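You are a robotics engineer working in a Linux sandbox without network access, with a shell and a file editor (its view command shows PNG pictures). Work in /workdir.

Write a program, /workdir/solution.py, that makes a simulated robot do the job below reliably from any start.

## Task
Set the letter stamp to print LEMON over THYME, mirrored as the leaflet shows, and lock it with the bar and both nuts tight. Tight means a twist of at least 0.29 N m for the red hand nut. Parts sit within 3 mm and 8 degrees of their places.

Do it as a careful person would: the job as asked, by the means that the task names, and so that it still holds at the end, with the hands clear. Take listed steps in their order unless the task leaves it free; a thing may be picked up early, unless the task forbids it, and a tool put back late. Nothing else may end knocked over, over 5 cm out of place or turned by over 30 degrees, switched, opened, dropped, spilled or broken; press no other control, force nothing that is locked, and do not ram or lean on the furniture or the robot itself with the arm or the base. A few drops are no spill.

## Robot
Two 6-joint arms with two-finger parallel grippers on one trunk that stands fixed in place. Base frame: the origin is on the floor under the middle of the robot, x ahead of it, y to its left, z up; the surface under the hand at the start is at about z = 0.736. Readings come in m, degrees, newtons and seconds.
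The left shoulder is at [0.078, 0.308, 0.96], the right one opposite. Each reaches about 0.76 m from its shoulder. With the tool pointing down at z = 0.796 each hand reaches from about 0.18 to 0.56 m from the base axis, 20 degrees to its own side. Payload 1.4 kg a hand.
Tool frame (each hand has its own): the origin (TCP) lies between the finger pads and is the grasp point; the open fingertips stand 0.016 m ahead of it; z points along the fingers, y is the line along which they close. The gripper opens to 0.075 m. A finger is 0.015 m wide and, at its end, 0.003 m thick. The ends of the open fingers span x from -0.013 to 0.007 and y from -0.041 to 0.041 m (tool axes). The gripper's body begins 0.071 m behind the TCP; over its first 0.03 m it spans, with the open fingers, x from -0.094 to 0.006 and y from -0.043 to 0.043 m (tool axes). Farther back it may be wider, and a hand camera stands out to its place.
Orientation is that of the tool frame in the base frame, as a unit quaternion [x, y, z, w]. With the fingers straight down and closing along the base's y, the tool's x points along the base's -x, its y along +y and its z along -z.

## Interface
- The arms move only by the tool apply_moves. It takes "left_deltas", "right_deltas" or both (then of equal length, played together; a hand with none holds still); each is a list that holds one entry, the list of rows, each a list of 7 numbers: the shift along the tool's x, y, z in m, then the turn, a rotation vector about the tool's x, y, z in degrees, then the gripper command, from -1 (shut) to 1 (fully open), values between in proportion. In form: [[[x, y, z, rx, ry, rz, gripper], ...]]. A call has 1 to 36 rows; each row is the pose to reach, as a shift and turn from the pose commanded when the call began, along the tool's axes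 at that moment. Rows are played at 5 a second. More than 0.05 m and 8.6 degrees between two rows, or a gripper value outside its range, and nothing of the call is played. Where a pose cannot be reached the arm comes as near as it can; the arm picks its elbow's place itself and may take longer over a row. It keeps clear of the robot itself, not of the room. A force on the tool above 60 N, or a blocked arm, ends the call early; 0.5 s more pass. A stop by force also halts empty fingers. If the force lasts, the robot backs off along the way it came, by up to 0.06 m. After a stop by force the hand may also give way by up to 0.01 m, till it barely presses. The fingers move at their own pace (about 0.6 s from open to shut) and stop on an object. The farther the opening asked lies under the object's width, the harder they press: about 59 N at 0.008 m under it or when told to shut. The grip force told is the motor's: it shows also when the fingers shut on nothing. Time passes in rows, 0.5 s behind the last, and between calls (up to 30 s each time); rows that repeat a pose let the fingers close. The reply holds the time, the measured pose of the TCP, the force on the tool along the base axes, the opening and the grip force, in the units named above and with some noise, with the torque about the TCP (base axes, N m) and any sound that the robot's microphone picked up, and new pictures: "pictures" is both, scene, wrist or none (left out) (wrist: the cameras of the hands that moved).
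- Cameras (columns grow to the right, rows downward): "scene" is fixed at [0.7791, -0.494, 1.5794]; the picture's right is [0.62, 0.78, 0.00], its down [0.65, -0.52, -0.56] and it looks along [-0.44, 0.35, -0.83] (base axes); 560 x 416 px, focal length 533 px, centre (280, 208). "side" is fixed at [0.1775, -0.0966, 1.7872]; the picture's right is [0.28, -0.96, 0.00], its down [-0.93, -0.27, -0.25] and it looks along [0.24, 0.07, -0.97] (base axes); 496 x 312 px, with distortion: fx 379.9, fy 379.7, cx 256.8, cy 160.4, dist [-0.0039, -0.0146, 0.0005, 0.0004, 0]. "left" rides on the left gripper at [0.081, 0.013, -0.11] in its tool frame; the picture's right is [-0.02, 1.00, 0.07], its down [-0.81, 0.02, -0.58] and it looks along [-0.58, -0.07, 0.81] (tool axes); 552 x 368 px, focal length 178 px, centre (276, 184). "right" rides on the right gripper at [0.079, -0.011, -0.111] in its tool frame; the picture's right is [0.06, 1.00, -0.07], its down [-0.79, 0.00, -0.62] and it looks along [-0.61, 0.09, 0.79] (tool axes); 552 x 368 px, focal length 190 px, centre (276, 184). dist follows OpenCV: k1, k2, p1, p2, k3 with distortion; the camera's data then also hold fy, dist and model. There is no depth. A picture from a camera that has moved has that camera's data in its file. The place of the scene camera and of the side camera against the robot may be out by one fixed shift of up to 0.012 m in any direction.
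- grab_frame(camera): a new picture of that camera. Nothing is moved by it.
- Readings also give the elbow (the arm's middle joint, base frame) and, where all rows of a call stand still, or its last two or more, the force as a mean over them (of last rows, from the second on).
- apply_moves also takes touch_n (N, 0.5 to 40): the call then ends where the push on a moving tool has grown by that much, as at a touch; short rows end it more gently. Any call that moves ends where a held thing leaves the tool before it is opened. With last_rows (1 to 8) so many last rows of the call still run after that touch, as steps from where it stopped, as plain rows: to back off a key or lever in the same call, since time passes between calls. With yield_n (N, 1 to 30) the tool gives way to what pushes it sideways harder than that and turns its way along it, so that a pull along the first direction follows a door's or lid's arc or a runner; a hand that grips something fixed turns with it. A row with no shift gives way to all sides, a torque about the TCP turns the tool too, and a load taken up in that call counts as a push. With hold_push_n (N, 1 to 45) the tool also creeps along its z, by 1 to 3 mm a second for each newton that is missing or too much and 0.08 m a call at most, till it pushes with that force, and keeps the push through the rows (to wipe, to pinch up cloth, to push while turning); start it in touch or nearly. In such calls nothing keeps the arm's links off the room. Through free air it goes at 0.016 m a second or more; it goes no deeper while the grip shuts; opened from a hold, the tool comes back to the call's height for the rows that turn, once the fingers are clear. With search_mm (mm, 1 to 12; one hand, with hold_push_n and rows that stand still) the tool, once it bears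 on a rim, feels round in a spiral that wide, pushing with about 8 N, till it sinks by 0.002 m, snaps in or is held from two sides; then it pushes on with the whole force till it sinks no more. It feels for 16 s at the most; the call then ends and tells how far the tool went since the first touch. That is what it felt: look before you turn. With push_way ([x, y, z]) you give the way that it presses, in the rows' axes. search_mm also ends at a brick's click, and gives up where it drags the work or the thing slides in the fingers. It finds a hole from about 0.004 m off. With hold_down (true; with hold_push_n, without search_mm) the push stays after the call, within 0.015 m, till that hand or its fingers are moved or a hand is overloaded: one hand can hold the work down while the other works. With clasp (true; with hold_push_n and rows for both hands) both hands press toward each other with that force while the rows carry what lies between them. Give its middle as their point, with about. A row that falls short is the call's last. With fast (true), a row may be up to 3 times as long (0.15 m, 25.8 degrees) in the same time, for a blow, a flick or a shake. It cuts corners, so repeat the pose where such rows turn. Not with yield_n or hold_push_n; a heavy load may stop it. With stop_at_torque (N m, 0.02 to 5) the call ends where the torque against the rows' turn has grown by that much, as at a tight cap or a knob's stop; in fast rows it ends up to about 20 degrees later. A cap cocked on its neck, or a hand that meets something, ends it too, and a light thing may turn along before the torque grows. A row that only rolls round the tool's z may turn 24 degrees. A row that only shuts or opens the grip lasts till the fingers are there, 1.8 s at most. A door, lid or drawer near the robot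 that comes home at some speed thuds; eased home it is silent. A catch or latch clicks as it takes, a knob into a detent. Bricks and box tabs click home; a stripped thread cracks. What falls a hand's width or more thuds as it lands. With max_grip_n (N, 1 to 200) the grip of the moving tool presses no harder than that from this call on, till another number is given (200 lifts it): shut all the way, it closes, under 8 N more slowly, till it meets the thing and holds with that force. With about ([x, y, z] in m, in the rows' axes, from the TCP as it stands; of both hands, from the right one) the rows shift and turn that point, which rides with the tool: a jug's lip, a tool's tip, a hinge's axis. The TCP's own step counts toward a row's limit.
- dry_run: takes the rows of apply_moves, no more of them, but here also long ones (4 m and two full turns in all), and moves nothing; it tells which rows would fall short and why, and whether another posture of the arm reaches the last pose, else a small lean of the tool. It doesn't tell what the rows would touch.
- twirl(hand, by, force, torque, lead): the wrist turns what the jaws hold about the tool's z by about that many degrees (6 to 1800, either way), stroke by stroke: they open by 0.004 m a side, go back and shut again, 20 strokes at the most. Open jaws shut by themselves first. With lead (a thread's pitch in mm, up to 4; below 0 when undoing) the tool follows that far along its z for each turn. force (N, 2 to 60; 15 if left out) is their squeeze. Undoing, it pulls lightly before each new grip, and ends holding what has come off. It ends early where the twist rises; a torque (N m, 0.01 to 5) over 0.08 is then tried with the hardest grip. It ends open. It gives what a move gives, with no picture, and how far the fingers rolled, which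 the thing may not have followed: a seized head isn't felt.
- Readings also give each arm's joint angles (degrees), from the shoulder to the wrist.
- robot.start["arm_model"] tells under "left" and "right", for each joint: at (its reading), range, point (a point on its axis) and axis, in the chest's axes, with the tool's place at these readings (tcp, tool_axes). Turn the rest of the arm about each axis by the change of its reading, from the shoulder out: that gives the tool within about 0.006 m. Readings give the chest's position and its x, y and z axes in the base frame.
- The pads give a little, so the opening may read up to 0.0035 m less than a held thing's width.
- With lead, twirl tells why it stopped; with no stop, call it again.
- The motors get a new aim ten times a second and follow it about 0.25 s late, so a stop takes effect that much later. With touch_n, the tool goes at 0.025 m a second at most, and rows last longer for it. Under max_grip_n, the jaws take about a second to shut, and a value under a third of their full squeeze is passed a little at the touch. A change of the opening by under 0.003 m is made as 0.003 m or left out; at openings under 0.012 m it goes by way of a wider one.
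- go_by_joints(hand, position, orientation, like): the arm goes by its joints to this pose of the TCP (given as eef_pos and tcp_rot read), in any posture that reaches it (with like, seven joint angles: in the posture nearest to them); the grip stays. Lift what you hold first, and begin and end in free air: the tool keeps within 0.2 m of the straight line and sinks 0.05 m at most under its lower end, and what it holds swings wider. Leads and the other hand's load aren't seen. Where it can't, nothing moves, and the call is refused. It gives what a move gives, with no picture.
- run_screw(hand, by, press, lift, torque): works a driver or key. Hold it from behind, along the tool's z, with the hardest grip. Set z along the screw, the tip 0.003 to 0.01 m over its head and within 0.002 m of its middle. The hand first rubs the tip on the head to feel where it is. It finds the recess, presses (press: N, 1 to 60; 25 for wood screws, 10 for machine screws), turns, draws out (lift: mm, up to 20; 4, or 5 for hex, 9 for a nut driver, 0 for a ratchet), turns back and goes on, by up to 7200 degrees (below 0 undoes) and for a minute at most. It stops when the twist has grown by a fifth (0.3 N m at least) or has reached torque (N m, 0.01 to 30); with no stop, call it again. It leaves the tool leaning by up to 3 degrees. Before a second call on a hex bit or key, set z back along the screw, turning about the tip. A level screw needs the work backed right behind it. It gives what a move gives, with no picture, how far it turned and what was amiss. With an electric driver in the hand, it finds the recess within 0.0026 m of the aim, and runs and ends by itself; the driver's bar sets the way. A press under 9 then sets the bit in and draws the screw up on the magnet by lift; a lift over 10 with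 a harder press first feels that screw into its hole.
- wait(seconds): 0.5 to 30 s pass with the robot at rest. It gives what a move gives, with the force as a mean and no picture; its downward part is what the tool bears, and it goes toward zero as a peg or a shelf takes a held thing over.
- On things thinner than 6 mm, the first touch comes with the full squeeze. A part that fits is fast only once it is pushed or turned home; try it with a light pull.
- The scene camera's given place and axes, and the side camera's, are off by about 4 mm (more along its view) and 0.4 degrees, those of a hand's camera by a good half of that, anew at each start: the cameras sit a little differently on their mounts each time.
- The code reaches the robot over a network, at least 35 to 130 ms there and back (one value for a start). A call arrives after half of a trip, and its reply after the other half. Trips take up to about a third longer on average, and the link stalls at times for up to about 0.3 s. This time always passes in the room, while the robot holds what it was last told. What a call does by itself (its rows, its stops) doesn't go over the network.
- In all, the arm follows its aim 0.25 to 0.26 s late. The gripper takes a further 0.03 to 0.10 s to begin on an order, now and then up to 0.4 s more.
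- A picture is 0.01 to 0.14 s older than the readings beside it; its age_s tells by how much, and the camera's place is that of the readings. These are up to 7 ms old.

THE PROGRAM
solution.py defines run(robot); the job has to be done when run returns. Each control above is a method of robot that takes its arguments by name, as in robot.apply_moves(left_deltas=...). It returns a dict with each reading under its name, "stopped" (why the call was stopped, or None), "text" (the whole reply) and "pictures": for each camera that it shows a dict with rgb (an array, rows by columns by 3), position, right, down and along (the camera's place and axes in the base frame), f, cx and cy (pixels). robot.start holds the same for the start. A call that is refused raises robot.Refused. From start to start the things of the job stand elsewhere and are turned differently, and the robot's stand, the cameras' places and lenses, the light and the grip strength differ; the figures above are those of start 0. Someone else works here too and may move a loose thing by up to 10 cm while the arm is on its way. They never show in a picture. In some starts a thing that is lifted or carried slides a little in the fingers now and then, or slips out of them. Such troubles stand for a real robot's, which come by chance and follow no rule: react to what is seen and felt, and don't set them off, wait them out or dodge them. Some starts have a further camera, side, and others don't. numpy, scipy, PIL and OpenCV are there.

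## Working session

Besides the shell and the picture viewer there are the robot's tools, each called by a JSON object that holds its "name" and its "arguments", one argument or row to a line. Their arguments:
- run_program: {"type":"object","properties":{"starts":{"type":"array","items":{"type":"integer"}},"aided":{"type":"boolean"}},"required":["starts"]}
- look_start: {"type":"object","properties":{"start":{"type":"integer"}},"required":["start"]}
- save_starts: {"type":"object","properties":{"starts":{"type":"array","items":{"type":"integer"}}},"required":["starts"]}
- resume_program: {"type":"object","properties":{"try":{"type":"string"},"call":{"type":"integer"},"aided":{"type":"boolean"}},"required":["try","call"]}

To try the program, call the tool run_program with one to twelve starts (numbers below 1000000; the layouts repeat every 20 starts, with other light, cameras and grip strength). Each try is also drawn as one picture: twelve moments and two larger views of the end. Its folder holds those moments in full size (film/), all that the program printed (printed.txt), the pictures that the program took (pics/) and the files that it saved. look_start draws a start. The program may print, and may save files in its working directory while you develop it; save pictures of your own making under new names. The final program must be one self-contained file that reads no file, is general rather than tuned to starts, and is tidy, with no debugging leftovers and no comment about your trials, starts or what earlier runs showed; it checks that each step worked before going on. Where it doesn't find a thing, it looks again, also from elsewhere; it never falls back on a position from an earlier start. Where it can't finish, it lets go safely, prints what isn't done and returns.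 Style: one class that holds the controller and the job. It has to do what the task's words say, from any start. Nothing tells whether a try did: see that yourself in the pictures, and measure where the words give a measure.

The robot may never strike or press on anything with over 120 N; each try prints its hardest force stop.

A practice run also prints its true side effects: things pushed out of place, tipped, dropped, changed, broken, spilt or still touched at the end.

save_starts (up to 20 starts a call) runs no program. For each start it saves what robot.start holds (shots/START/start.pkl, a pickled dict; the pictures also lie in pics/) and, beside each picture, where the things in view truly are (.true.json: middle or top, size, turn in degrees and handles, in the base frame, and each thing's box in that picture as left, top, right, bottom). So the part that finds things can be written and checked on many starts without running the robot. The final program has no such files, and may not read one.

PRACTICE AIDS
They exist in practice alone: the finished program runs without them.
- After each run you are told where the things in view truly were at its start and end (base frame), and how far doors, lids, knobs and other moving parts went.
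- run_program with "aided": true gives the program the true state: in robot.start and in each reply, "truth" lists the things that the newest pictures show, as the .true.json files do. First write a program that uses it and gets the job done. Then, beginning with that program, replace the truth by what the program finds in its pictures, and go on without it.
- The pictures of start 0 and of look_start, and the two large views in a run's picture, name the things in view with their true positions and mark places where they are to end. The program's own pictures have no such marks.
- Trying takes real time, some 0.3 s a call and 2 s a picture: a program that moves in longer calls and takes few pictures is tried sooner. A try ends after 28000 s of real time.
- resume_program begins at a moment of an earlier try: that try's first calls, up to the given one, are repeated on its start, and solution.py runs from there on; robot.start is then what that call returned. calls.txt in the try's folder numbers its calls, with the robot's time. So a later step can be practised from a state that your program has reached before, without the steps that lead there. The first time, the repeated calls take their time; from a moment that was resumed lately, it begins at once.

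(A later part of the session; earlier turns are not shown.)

```bash
cd /workdir && cat src/p1_geom.py src/p2_shapes.py src/p4_plan.py src/p5_job.py
```

```text
"""Sets the letter stamp: two rows of type, the lock bar and both hand nuts.

Lengths are in metres and angles in degrees; the parts' shapes are in millimetres at nominal size.
"""
from collections import Counter
from contextlib import suppress
from functools import lru_cache
from itertools import product
from types import SimpleNamespace

import cv2
import numpy as np
from scipy import ndimage
from scipy.optimize import least_squares
from scipy.spatial.transform import Rotation

# ---------------------------------------------------------------- poses


def turn(axis, angle):
    """Turn about axis 0, 1 or 2 as a 4x4 pose; an array of angles gives an array of poses."""
    angle = np.radians(angle)
    i, j = (axis + 1) % 3, (axis + 2) % 3
    pose = np.tile(np.eye(4), np.shape(angle) + (1, 1))
    pose[..., i, i] = pose[..., j, j] = np.cos(angle)
    pose[..., j, i] = np.sin(angle)
    pose[..., i, j] = -np.sin(angle)
    return pose


def shift(x=0.0, y=0.0, z=0.0):
    """Shift as a 4x4 pose; arrays give an array of poses."""
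    offset = np.stack(np.broadcast_arrays(x, y, z), -1)
    pose = np.tile(np.eye(4), offset.shape[:-1] + (1, 1))
    pose[..., :3, 3] = offset
    return pose


def from_vector(vector):
    """Pose from a shift and a rotation vector."""
    pose = np.eye(4)
    pose[:3, 3] = vector[:3]
    pose[:3, :3] = cv2.Rodrigues(np.radians(np.asarray(vector[3:6], float)))[0]
    return pose


def to_vector(pose):
    """Shift and rotation vector of a pose."""
    spin = Rotation.from_matrix(pose[..., :3, :3]).as_rotvec(degrees=True)
    return np.concatenate([pose[..., :3, 3], spin], -1)


def apply(pose, points):
    return np.asarray(points) @ pose[:3, :3].T + pose[:3, 3]


def heading(vector):
    return np.degrees(np.arctan2(vector[1], vector[0]))


def wrap(angle, period=360.0):
    return (angle + period / 2) % period - period / 2


inv = np.linalg.inv
norm = np.linalg.norm
DOWN = turn(1, 180)

# ---------------------------------------------------------------- the arms

HANDS = ("left", "right")
ARM_BASE = {"left": np.array([0.06, 0.3, 0.96]), "right": np.array([0.06, -0.3, 0.96])}
SHOULDER, UPPER_ARM, FOREARM, WRIST, TOOL = 0.02, 0.264, (0.245, 0.06), 0.074, (0.044, 0.1663)
JOINT_LOW = np.array([-100, -60, 24, -84, 20, -114])
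JOINT_HIGH = np.array([100, 112, 168, 85, 160, 114])


def forward(hand, joints):
    """Tool poses for joint angles, both arms counted with the signs of the right one."""
    q = np.moveaxis(np.asarray(joints, float), -1, 0)
    return (shift(*ARM_BASE[hand]) @ turn(2, q[0]) @ shift(SHOULDER) @ turn(1, q[1])
            @ shift(z=UPPER_ARM) @ turn(1, q[2] - 90) @ shift(FOREARM[0], 0, FOREARM[1])
            @ turn(1, q[3] - 90) @ shift(z=-WRIST) @ turn(0, 90 - q[4]) @ turn(2, -q[5])
            @ shift(-TOOL[0], 0, -TOOL[1]) @ DOWN)


def inverse(hand, poses):
    """Joint angles for tool poses; out of reach, the elbow comes out straight."""
    x, y, z, tcp = (np.moveaxis(poses[..., :3, k], -1, 0) for k in range(4))
    wrist = [tcp[k] - TOOL[1] * z[k] - TOOL[0] * x[k] - ARM_BASE[hand][k] for k in range(3)]
    swing = np.arctan2(wrist[1], wrist[0])
    c, s = np.cos(swing), np.sin(swing)
    pitch = np.arctan2(-z[0] * c - z[1] * s, -z[2])
    lean = np.arcsin(np.clip(z[0] * s - z[1] * c, -1, 1))
    ahead = np.array([c * np.cos(pitch), s * np.cos(pitch), -np.sin(pitch)])
    roll = np.arctan2((y * ahead).sum(0), -(x * ahead).sum(0))
    out = np.hypot(wrist[0], wrist[1]) + WRIST * np.sin(pitch) - SHOULDER
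    up = wrist[2] + WRIST * np.cos(pitch)
    lower = np.hypot(*FOREARM)
    bend = np.arccos(np.clip((out**2 + up**2 - UPPER_ARM**2 - lower**2) / (2 * UPPER_ARM * lower), -1, 1))
    shoulder = np.arctan2(out, up) - np.arctan2(lower * np.sin(bend), UPPER_ARM + lower * np.cos(bend))
    elbow = bend + np.arctan2(FOREARM[1], FOREARM[0])
    return np.degrees(np.stack([swing, shoulder, elbow, pitch - shoulder - elbow + np.pi, lean + np.pi / 2, roll], -1))


def other_than(hand):
    return HANDS[hand == "left"]


def within_limits(joints):
    return ((joints > JOINT_LOW) & (joints < JOINT_HIGH)).all(-1)


# ---------------------------------------------------------------- the parts' shapes

MM = 0.001
PLATE, STUD, POCKET_DEPTH, PITCH, ROW, STUD_X = 32.0, 17.0, 8.0, 16.5, 17.0, 72.0
FOOT, STEM, STEM_SIZE = 8.0, 30.5, (13.6, 15.8)
SIZE = {"block": (13.6, 24.0, 33.0), "nut": (25.2, 25.2, 13.0), "bar": (167.6, 16.2, 8.0),
        "stamp": (180.0, 80.0, PLATE)}
MAT = 4.0
ROWS = {"LEMON": ROW, "THYME": -ROW}
SYMMETRY = {"nut": 60, "bar": 180, "stamp": 180, "O": 180, "N": 180, "H": 180, "?": 180}

# Name and place on the stamp of each part, in the leaflet's order; mirrored, the words run from right to left.
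TYPE_SEATS = [(letter, (2 - k) * PITCH, y, PLATE - POCKET_DEPTH) for word, y in ROWS.items() for k, letter in enumerate(word)]
BAR_SEAT = ("bar", 0.0, 0.0, PLATE)
SEATS = TYPE_SEATS + [BAR_SEAT] + [("nut", x, 0.0, PLATE + SIZE["bar"][2]) for x in (STUD_X, -STUD_X)]


def rectangle(length, width, x=0.0, y=0.0):
    return np.array([(1, 1), (-1, 1), (-1, -1), (1, -1)]) * [length / 2, width / 2] + [x, y]


def circle(radius, x=0.0, count=12):
    angle = np.linspace(0, 2 * np.pi, count, endpoint=False)
    return np.stack([x + radius * np.cos(angle), radius * np.sin(angle)], 1)


# The strokes of each letter as it prints; the type carries their mirror image.
STROKES = {
    "L": [[(-1, 1), (-1, -1), (0.9, -1)]],
    "E": [[(1, 1), (-1, 1), (-1, -1), (1, -1)], [(-1, 0), (0.5, 0)]],
    "M": [[(-1, -1), (-1, 1), (0, -0.3), (1, 1), (1, -1)]],
    "O": [circle(1.0)[np.arange(13) % 12]],
    "N": [[(-1, -1), (-1, 1), (1, -1), (1, 1)]],
    "T": [[(-1, 1), (1, 1)], [(0, 1), (0, -1)]],
    "H": [[(-1, 1), (-1, -1)], [(1, 1), (1, -1)], [(-1, 0), (1, 0)]],
    "Y": [[(-1, 1), (0, -0.1), (1, 1)], [(0, -0.1), (0, -1)]],
    "A": [[(-1, -1), (0, 1), (1, -1)], [(-0.7, -0.4), (0.7, -0.4)]],
    "R": [[(-1, -1), (-1, 1), (0.6, 1), (1, 0.5), (0.6, 0), (-1, 0)], [(0, 0), (1, -1)]],
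}
LETTER_SPAN, STROKE_WIDTH, STROKE_END = (4.25, 5.65), 1.9, 0.6


def letter_outlines(letter):
    outlines = []
    for line in STROKES.get(letter, STROKES["O"]):
        points = np.array(line) * LETTER_SPAN * [-1, 1]
            stroke = rectangle(norm(b - a) + 2 * STROKE_END, STROKE_WIDTH)
            outlines.append(stroke @ turn(2, heading(b - a))[:2, :2].T + (a + b) / 2)
    return outlines


# Colours against the table's, in linear light.
COLOUR = {"cream": (1.0, 1.0, 1.0), "ink": (0.08, 0.06, 0.07), "wood": (0.12, 0.06, 0.05), "steel": (1.0, 1.1, 1.7),
          "brass": (0.9, 0.5, 0.06), "red": (0.8, 0.08, 0.1), "hole": (0.06, 0.04, 0.04), "rim": (0.25, 0.2, 0.2)}

# Least and most that a part's red and blue may be against its green, as logarithms.
TINT = {"block": [(-0.35, -0.95), (0.65, 0.25)], "nut": [(1.1, -3), (5, 2)], "bar": [(-0.2, -4), (1.3, -0.7)],
        "stamp": [(-1, -1), (1, 1)]}


def layers_of(name):
    """A part as layers from the bottom up: outlines, lower and upper height, material."""
    length, width, height = SIZE[kind_of(name)]
    if name == "stamp":
        pockets = [rectangle(14.6, 25.0, k * PITCH, y) for k in range(-2, 3) for y in ROWS.values()]
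        plate, floor = [rectangle(172.0, 72.0)], PLATE - POCKET_DEPTH
        return [([rectangle(length, width)], 0, floor, "wood"), (plate, floor, PLATE, "rim"),
                (plate, PLATE, PLATE, "steel"), (pockets, PLATE, PLATE, "hole")]
    if name == "bar":
        outline = rectangle(length - 8, width - 8).repeat(3, 0) + circle(4.2) @ turn(2, -15)[:2, :2]
        return [([outline], 0, height, "brass")]
    if name == "nut":
        lobes = circle(12.75 - 1.25 * np.cos(np.arange(36) * np.pi / 3), count=36)
        return [([circle(8.0)], 0, 3, "red"), ([lobes], 3, height, "red"), ([circle(3.5)], height, height, "hole")]
    return [([rectangle(length, width)], 0, FOOT, "cream"), ([rectangle(*STEM_SIZE)], FOOT, STEM, "cream"),
            (letter_outlines(name), STEM, height, "ink")]


def kind_of(name):
    """Blocks are named by their letter, or "?" while it is unread; other parts by their kind."""
    return name if name in SIZE else "block"


def build_shape(layers, scale):
    """Flat faces of a stack of layers; faces of one material that look the same way share a shade."""
    faces, shades = [], {}
    for outlines, low, high, material in layers:
        for outline in outlines if high > low else ():
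            for a, b in zip(outline, np.roll(outline, -1, 0)):
                normal = np.array([b[1] - a[1], a[0] - b[0], 0]) / norm(b - a)
                way = "top" if material == "ink" else round(heading(normal) / 90) % 4
                faces.append(([(*a, low), (*b, low), (*b, high), (*a, high)], normal, (material, way), (low + high) / 2))
        for outline in outlines:
            faces.append(([(*p, high) for p in outline], (0, 0, 1), (material, "top"), (low + high) / 2))
            if low == 0:
                faces.append(([(*p, low) for p in outline], (0, 0, -1), (material, "bottom"), high / 2))
    corners, normals, keys, levels = zip(*faces)
    shade = np.array([shades.setdefault(key, len(shades)) for key in keys])
    points, first = np.concatenate(corners) * scale * MM, np.cumsum([0] + [len(c) for c in corners])
    colours = np.array([np.multiply(COLOUR[material], 1.0 if way == "top" else 0.55) for material, way in shades])
    return SimpleNamespace(points=points, first=first, normals=np.array(normals, float), shade=shade, colours=colours,
                           offsets=(points[first[:-1]] * normals).sum(1), levels=np.array(levels) * scale * MM)


@lru_cache(maxsize=None)
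def shape_of(name, scale, fitted=()):
    """Shape of a part, with the parts (name, x, y, z) that have been fitted to it."""
    stack = {}
    for part, x, y, z in ((name, 0, 0, 0),) + fitted:
        for outlines, low, high, material in layers_of(part):
            low, high = (max(h + z, PLATE) if z else h for h in (low, high))
            stack.setdefault((low, high, material), []).extend(outline + [x, y] for outline in outlines)
    return build_shape([(outlines, *key) for key, outlines in stack.items()], scale)


def finger_corners(side, opening):
    """Corners of one wedge-shaped finger in the tool frame."""
    sections = [(16, -5, 6, 3), (0, -19, 7, 6), (-67, -70, 15, 28)]
    return np.array([(x * MM, side * (opening / 2 + y * MM), z * MM)
                     for z, back, front, thick in sections for x in (back, front) for y in (0, thick)])


# ---------------------------------------------------------------- arm errors and planning

# How far the readings may be off: six joint zeros, sag of four joints (degrees), the camera's mount (mm, degrees).
ERROR_SPREAD = np.array([2, 2, 2, 3, 3, 3, 1, 1.5, 1.5, 1, 2.5, 2.5, 2.5, 0.25, 0.25, 0.25])
JOINT_FRICTION = np.array([0.03, 0.25, 0.0, 0.5, 0.5, 0.55])
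JOINT_DELAY = np.array([0, 0, 0, 0.45, 0.45, 0.45])
VECTOR_UNIT = np.array([MM, MM, MM, 1, 1, 1])
PAD, TIP = 0.010, 0.016
HAND_OUTLINE = np.array([(x, side * y, z) for side in (-1, 1) for x, y, z in (
    (-0.094, 0.047, -0.066), (-0.094, 0.047, -0.1), (0.015, 0.047, -0.066), (0.097, 0.027, -0.095), (0.097, 0.027, -0.125))])


def joint_error(errors, joints):
    """True less read joint angles: a fixed part, and a part that grows with the lever of the arm's weight."""
    q = np.radians(np.moveaxis(joints, -1, 0))
    tool, forearm = -np.sin(q[1] + q[2] + q[3]), np.sin(q[1] + q[2] - 0.24)
    levers = [0 * tool, np.sin(q[1]) + 0.5 * forearm + 0.2 * tool - 1.2, forearm + 0.4 * tool - 1, tool, np.cos(q[4]), 0 * tool]
    return errors[:6] + np.stack(levers, -1) * np.pad(errors[6:10], 1)


def grid(*axes):
    return [axis.ravel() for axis in np.meshgrid(*axes, indexing="ij")]


def strain(joints):
    """Cost of a posture: it grows near the joints' ends and with a straight elbow, and is infinite beyond."""
    room = np.minimum(joints - JOINT_LOW, JOINT_HIGH - joints) / [10, 10, 30, 6, 20, 12]
    return np.where((room > 0).all(-1), (np.maximum(1 - room, 0)**2).sum(-1), np.inf)


def box_points(low, high, step):
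    """Points on the faces of a box."""
    points = np.stack(grid(*(np.linspace(a, b, int((b - a) / step) + 2) for a, b in zip(low, high))), 1)
    return points[((points == low) | (points == high)).any(1)]


def gripper_points(opening):
    """Points on the fingers, the body and the camera of a hand, in its tool frame."""
    parts = [box_points((-0.094, -0.047, -0.1), (0.012, 0.047, -0.066), 0.02),
             box_points((0.067, -0.027, -0.125), (0.097, 0.027, -0.095), 0.02)]
    for side in (-1, 1):
        tip, pad, root = finger_corners(side, opening).reshape(3, 4, 3)
        rings = np.concatenate([np.linspace(tip, pad, 3, endpoint=False), np.linspace(pad, root, 8)])
        parts += [rings.reshape(-1, 3), (rings[:, :2] + rings[:, 2:]).reshape(-1, 3) / 2]
    return np.concatenate(parts)


def lowest(poses, points):
    """Height of the lowest of the points that ride with each pose."""
    return (poses[..., 2, :3] @ points.T).min(-1) + poses[..., 2, 3]



def ease(count):
    """Shares of a way from 0 to 1, in steps that begin and end gently."""
    return (1 - np.cos(np.linspace(0, np.pi, count + 1))) / 2


def between(begin, end, shares):
    step = to_vector(inv(begin) @ end)
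    return np.array([begin @ from_vector(share * step) for share in shares])


def carry_points(poses, points):
    """The points that ride with each of the poses."""
    return points @ np.swapaxes(poses[..., :3, :3], -1, -2) + poses[..., None, :3, 3]


def gap(points, pose, size):
    """Distance from points to a box that stands on the origin of `pose`; below zero inside it."""
    beyond = abs(apply(inv(pose), points) - [0, 0, size[2] / 2]) - size / 2
    return norm(np.maximum(beyond, 0), axis=-1) + np.minimum(beyond.max(-1), 0)


def nearest_turn(name, pose, like):
    """Of the poses in which a part looks the same, the one that is turned most like another."""
    poses = pose @ turn(2, np.arange(0, 360, SYMMETRY.get(name, 360)))
    return poses[(poses[:, :3, :3] * like[:3, :3]).sum((1, 2)).argmax()]


def along_ray(pose, eye, rise):
    """A pose that is slid along its line of sight until it has risen by that much."""
    ray = (pose - eye)[:3, 3]
    return shift(*ray * rise / min(ray[2], -0.5 * norm(ray))) @ pose


def alike(thing, other, tolerance):
    """Whether two readings show the same part in about the same pose."""
    change = to_vector(inv(other.pose) @ nearest_turn(thing.name, thing.pose, other.pose))
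    return thing.name == other.name and norm(change[:3]) < tolerance and norm(change[3:]) < 15


def dipped(scale, side, across, along, height, share=1.0, yaw=0.0):
    """Pose against its seat of a block that is tilted to dip one corner of its foot.

    The corner's place is given in mm from the pocket's corner under it: inward, and up from the rim.
    """
    corner = np.multiply([-SIZE["block"][0] / 2, side * SIZE["block"][1] / 2, 0], scale * MM)
< truncated lines 335-336 >
...orner)


def hooked(place, hole, along, aside, height, pitch=0.0, yaw=0.0):
    """Pose of a part that is tilted about its hole, which lies at `hole` on its x; the offsets from `place` are in mm."""
    return place @ shift(along * MM, aside * MM, height * MM) @ turn(2, yaw) @ turn(1, pitch) @ shift(-hole)


def tween(*steps):
    """Values for each row, from steps that give the row at which they are reached and then the values."""
    rows, *columns = np.transpose(steps)
    return np.transpose([np.interp(np.arange(rows[-1] + 1), rows, column) for column in columns])


def wobble(steps, amplitudes, period):
    """Adds a swing that dies away at both ends."""
    rows = np.arange(len(steps))
    return steps + np.outer(np.sin(2 * np.pi * rows / period) * np.minimum(rows, rows[::-1]).clip(0, 5) / 5, amplitudes)


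# The ways of a block into its pocket (arguments of dipped) and of the bar down its stud (of hooked); a spiral of taps.
INSERTION = tween((0, 4, 4.5, 3, 1, 0), (4, 4, 4.5, -4.5, 1, 0), (12, 1, -8, -4.5, 1, 0), (20, -7, -6, -5.5, 1, 0),
                  (36, -5, -6, -8, 0, 0), (40, -3, -3, -10, 0, 2), (44, 3, 2, -10, 0, -2), (48, 0, 0, -13, 0, 0))
BAR_PITCH = 14
SINKING = wobble(tween((0, 0, 0, -5, BAR_PITCH, 0), (8, -1, 0, -7, 12, 0), (28, 0, 0, -12, 9, 0)), [0, 4, 0, 0, 0], 10)
LOWERING = wobble(tween((0, 0, 0, -12, 9, 0), (25, -1, 0, -10, 1, 0), (60, -1, 0, -21, -3, 0), (66, 0, 0, -21, 0, 0)),
                  [0, 0, 0, 0, 2.5], 9)
TAPS = 0.8 * MM * np.array([(k**0.5 * np.cos(2.4 * k), k**0.5 * np.sin(2.4 * k)) for k in range(20)])


def upright(hand, poses, roll=0.0):
    """Level poses in the same places, turned so that the wrist of a hand on a nut there is rolled that far."""
    level = turn(2, heading((poses[..., :3, 3] - ARM_BASE[hand]).T) - 90 - roll)
    level[..., :3, 3] = poses[..., :3, 3]
    return level


@lru_cache(maxsize=None)
def grips_of(kind, scale):
    """Ways to hold a part: the tool's poses in its frame, the widths held, and the costs of carrying and of fitting it so.

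    A lean above zero tips the hand toward its camera. A block is held off-centre, so that the fingers miss its neighbour.
    """
    leans, back = [-50, -40, -30, -20, -10, 0, 7, 14, 21, 30, 38, 44, 49], 0
    if kind == "block":
        x, yaw, lean = grid([0], range(0, 360, 90), range(-90, 91, 10))
        z, width, cost = STEM - 6, np.where(yaw % 180, *STEM_SIZE), 0 * x
        usable = [(yaw == 0) & (abs(lean - 20) <= 10), (yaw == 180) & (abs(lean) <= 20)]
        fitting = np.select(usable, [((lean - 15) / 15)**2, (lean / 20)**2], np.inf)
        back = np.select(usable, [10 - 0.18 * lean, -3.5 - 0.1 * lean]) * MM
    elif kind == "nut":
        x, yaw, lean, back = grid([0], [90], leans, [0, 0.004, 0.008])
        z, width, cost = 9.5, SIZE["nut"][0] + 0 * x, (back / 0.003)**2
        fitting = np.where((lean == 0) & (back == 0), 0, np.inf)
    elif kind == "bar":
        x, yaw, lean = grid([-62, -30, 0, 30, 62], [0], leans)
        z, width, cost = 7.5, SIZE["bar"][1] + 0 * x, abs(x) / 50
        fitting = np.where((x == 62) & (abs(lean - BAR_PITCH) < 8), ((lean - BAR_PITCH) / 5)**2, np.inf)
    elif kind == "stamp":
        x, yaw, lean = grid([-STUD_X, STUD_X], [yaw for yaw in range(0, 360, 15) if abs(yaw % 180 - 90) <= 45], leans)
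        z, width = PLATE + 9, 5 + 0 * x
        fitting = cost = ((yaw % 180 - 90) / 25)**2
    else:
        x, yaw, lean = grid([0], [0, 180], leans)
        z, width = PLATE + 11, SIZE["bar"][1] + 2 * STEM_SIZE[1] + 0 * x
        fitting = cost = (lean / 40)**2
    poses = shift(x * scale * MM, 0, z * scale * MM) @ turn(2, yaw) @ shift(-back) @ turn(1, -lean) @ DOWN @ shift(z=-PAD)
    return SimpleNamespace(poses=poses, widths=width * scale * MM, carrying=cost, fitting=fitting)


@lru_cache(maxsize=None)
def braces(scale):
    """The tool's poses beside the stamp in which shut fingers keep it from turning along with the nut on its +x stud."""
    yaw, outward, aside = grid(range(0, 360, 45), (15, 30, 45), (-20, 0, 20))
    stud = STUD_X * scale * MM
    poses = shift(-stud, 0, 0.012) @ turn(1, -outward) @ turn(0, aside) @ turn(2, yaw) @ DOWN @ shift(z=-TIP)
    points = carry_points(poses, gripper_points(0.0))
    poses = shift(y=SIZE["stamp"][1] / 2 * scale * MM - np.where(points[..., 2] < PLATE * MM, points[..., 1], 1).min(1)) @ poses
    return poses[norm(carry_points(poses, gripper_points(0.0))[..., :2] - [stud, 0], axis=2).min(1) > 0.13]


# ---------------------------------------------------------------- the controller and the job

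OPEN, SHUT = 0.075, 0.0
FINGER_ROOM = 0.016
ROUGH_TABLE_HEIGHT = 0.736
TRAVEL_HEIGHT = 0.072
TRUNK_FRONT = 0.15
GROUND_CELL = 0.004
RELAY_COST = 4.0
TIGHT = 0.42
PARK = {hand: shift(0.28, 1.15 * ARM_BASE[hand][1], 0.95) @ DOWN for hand in HANDS}


class StampSetter:
    """A step that meets a setback raises InterruptedError and is begun again; RuntimeError gives the job up."""

    def __init__(self, robot):
        self.robot, self.reply = robot, robot.start
        self.table, self.scale = ROUGH_TABLE_HEIGHT, 1.0
        self.things, self.fitted, self.tight, self.arms = [], (), (), {}
        self.stamp = self.berth = self.ground = self.middle = None
        self.limits = (0.5, -0.4, 0.4)
        for hand in HANDS:
            mount = inv(self.read_pose(hand)) @ camera_pose(robot.grab_frame(camera=hand)["pictures"][hand])
            self.arms[hand] = SimpleNamespace(aim=self.read_pose(hand), opening=OPEN, given_mount=mount, parked=False,
                                              errors=np.zeros(len(ERROR_SPREAD)), load=None, failed_grasps=[])

    # ------------------------------------------------------------ readings

    def read_pose(self, hand):
        pose = shift(*self.reply[hand + "_eef_pos"])
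        pose[:3, :3] = Rotation.from_quat(self.reply[hand + "_tcp_rot"]).as_matrix()
        return pose

    def true_pose(self, hand, joints):
        return forward(hand, joints + joint_error(self.arms[hand].errors, joints))

    def tool(self, hand):
        return self.true_pose(hand, inverse(hand, self.read_pose(hand)))

    def joints_for(self, hand, poses):
        joints, errors = inverse(hand, poses), self.arms[hand].errors
        return joints - joint_error(errors, joints - joint_error(errors, joints))

    def mount(self, hand):
        arm = self.arms[hand]
        return arm.given_mount @ from_vector(arm.errors[10:] * VECTOR_UNIT)

    def size_of(self, name):
        return np.multiply(SIZE[kind_of(name)], self.scale * MM)

    def corners_of(self, name, margin=0.0):
        length, width, height = self.size_of(name)
        return np.array([(*p, z) for p in rectangle(length + 2 * margin, width + 2 * margin) for z in (-margin, height + margin)])

    def seat_pose(self, seat, stamp=None):
        return (self.stamp.pose if stamp is None else stamp) @ shift(*np.multiply(seat[1:], self.scale * MM))

    def pending(self):
        """The seats that are not done with, in their order."""
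        return [seat for seat in SEATS if seat not in (self.tight if seat[0] == "nut" else self.fitted)]

    def look(self, hand):
        """A picture from a hand's camera, without the fingers and the gripper's body."""
        tool, opening = self.tool(hand), self.reply[hand + "_opening"]
        view = make_view(self.robot.grab_frame(camera=hand)["pictures"][hand], tool @ self.mount(hand))
        body = list(product((-0.09, 0.014), (-0.048, 0.048), (-0.066, -0.16)))
        for corners in (finger_corners(-1, opening), finger_corners(1, opening), body):
            hide(view, apply(tool, corners))
        view.hand, view.joints = hand, inverse(hand, self.read_pose(hand))
        return view

    # ------------------------------------------------------------ moving

    def play(self, hand, joints, **options):
        """Runs through rows of joint angles; False if one of the stops in `options` ended them early."""
        arm = self.arms[hand]
        poses = forward(hand, np.clip(joints, JOINT_LOW - 4, JOINT_HIGH + 4))
        for first in range(0, len(poses), 36):
            part = poses[first:first + 36]
            rows = [[*row, 2 * arm.opening / OPEN - 1] for row in to_vector(inv(arm.aim) @ part).tolist()]
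            self.reply = self.robot.apply_moves(**{hand + "_deltas": [rows]}, fast=not options, **options)
            ended = self.reply["stopped"] or "out of reach" in self.reply["text"]
            arm.aim, arm.parked = self.read_pose(hand) if ended else part[-1], False
            if arm.load and self.reply[hand + "_opening"] < 0.4 * arm.load.width:
                raise InterruptedError("the load slipped out")
            if ended and not options:
                raise InterruptedError(self.reply["stopped"] or "out of reach")
            if ended:
                return False
        return True

    def set_fingers(self, hand, opening):
        """Opens or shuts the fingers, with the arm's aim eased to where the arm is."""
        arm, joints = self.arms[hand], inverse(hand, self.read_pose(hand))
        if norm((arm.aim - self.read_pose(hand))[:3, 3]) > 0.002 and opening > arm.opening:
            self.play(hand, [joints])
        arm.opening = opening
        self.play(hand, [joints, joints])

    def follow(self, hand, poses, **options):
        """Moves the tool through poses; each joint's aim leads by what its friction and its delay (in rows) hold it back."""
        joints = self.joints_for(hand, np.concatenate([[self.tool(hand)], poses, poses[-1:]]))
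        steps = np.diff(joints, axis=0)
        lead = JOINT_FRICTION * np.clip(steps[:-1] / 0.002, -1, 1) + JOINT_DELAY * steps[1:]
        return self.play(hand, joints[1:-1] + lead, **options)

    def glide(self, hand, *goals, speed=0.06):
        """Moves the tool along straight lines."""
        lines = []
        for begin, end in zip((self.tool(hand), *goals), goals):
            way = norm(to_vector(inv(begin) @ end) * [1, 1, 1, MM, MM, MM])
            lines.append(between(begin, end, ease(round(2.5 + 5 * way / speed))[1:]))
        self.follow(hand, np.concatenate(lines))

    def settle(self, hand, goal, tolerance=0.001):
        """Brings the tool to a pose in free air as closely as the joints allow."""
        for _ in range(3):
            q0 = inverse(hand, self.read_pose(hand))  #dev
            self.glide(hand, goal)
            note("  settle", (goal - self.tool(hand))[:3, 3] * 1000, "dq", self.joints_for(hand, goal) - q0, "res", self.joints_for(hand, goal) - inverse(hand, self.read_pose(hand)))
            if norm((goal - self.tool(hand))[:3, 3]) < tolerance:
                break

    def riding_points(self, hand):
        """Outermost points of a hand and of its load, in the tool's frame."""
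        arm = self.arms[hand]
        parts = [HAND_OUTLINE, finger_corners(-1, arm.opening), finger_corners(1, arm.opening)]
        if arm.load:
            parts.append(apply(arm.load.held, self.corners_of(arm.load.name)))
        return np.concatenate(parts)

    def raised(self, hand, pose):
        """The pose above this one from which a hand may travel; where reach is short, it lies nearer to the shoulder."""
        rise = max(0.0, self.table + TRAVEL_HEIGHT - lowest(pose, self.riding_points(hand)))
        inward = (ARM_BASE[hand] - pose[:3, 3])[:2]
        poses = shift(*np.outer(inward / norm(inward), np.arange(0, 0.1, 0.004)), rise) @ pose
        return poses[within_limits(self.joints_for(hand, poses)).argmax()]

    def rise(self, hand):
        tool = self.tool(hand)
        above = self.raised(hand, tool)
        if norm((above - tool)[:2, 3]) > 0.005 and above[2, 3] - tool[2, 3] > 0.03:
            self.glide(hand, shift(z=0.03) @ tool, above, speed=0.1)
        elif above[2, 3] - tool[2, 3] > 0.005:
            self.glide(hand, above, speed=0.1)

    def travel(self, hand, goal):
        """Goes by the joints to a pose in free air, sinking no lower than the straight line would."""
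        if goal is not PARK[hand]:
            self.park(other_than(hand))
        self.rise(hand)
        begin, end = inverse(hand, self.arms[hand].aim), self.joints_for(hand, goal)
        for count in range(2, 80):
            share = ease(count)
            poses = self.true_pose(hand, begin + share[:, None] * (end - begin))
            low = lowest(poses, self.riding_points(hand))
            poses[:, 2, 3] += np.maximum(low[0] + share * (low[-1] - low[0]) - low, 0)
            steps = to_vector(inv(poses[:-1]) @ poses[1:])
            if max(norm(steps[:, :3], axis=1).max() / 0.05, norm(steps[:, 3:], axis=1).max() / 21) < min(count / 7, 1)**2:
                break
        self.play(hand, self.joints_for(hand, np.concatenate([poses[1:], poses[-1:]])))

    def move_over(self, hand, pose):
        self.travel(hand, self.raised(hand, pose))

    def park(self, hand):
        if not self.arms[hand].parked:
            self.travel(hand, PARK[hand])
            self.arms[hand].parked = True

    def in_bounds(self, hand, poses):
        """Whether the hand keeps off the trunk, the other hand, the table and whatever stands round the things."""
        x, y, z = np.moveaxis(carry_points(poses, HAND_OUTLINE), -1, 0)
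        far, right, left = self.limits
        return ((x > TRUNK_FRONT) & (x < far + 0.3 * (z - self.table)) & (y > right) & (y < left)
                & (y * np.sign(ARM_BASE[hand][1]) > -0.22) & (z > self.table)).all(-1)

    def view_from_above(self, hands, spot, distance, floor, roll=None):
        """A picture of a spot by the hand that is best placed, with no part of it under `floor`; None if out of reach."""
        tilts, rolls, ahead, aside = grid(range(-20, 61, 10), range(-100, 101, 20), (5, 15, 25), range(-45, 46, 15))
        choices = []
        for hand in hands:
            poses = turn(2, heading(spot - ARM_BASE[hand])) @ turn(1, -tilts) @ turn(2, rolls) @ DOWN
            rays = (poses @ turn(1, -ahead) @ turn(0, aside))[:, :3, 2]
            poses[:, :3, 3] = spot - poses[:, :3, :3] @ self.mount(hand)[:3, 3]
            away = (self.table + floor - lowest(poses, self.riding_points(hand))) / np.maximum(-rays[:, 2], 1e-3)
            away = np.maximum(away, distance)
            poses[:, :3, 3] -= rays * away[:, None]
            change = rolls - (-inverse(hand, self.arms[hand].aim)[5] if roll is None else roll)
            cost = (5 * away + 5 * (1 + rays[:, 2]) + abs(change) / 120 + (aside / 60)**2 + ((ahead - 15) / 25)**2
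                    + 0.2 * strain(self.joints_for(hand, poses)) + np.where(self.in_bounds(hand, poses), 0, np.inf))
            choices.append((cost.min(), hand, poses[cost.argmin()]))
        cost, hand, pose = min(choices)
        if np.isinf(cost):
            return None
        self.rise(hand)
        self.arms[hand].opening = SHUT if self.arms[hand].load else OPEN
        self.travel(hand, pose)
        return self.look(hand)
```

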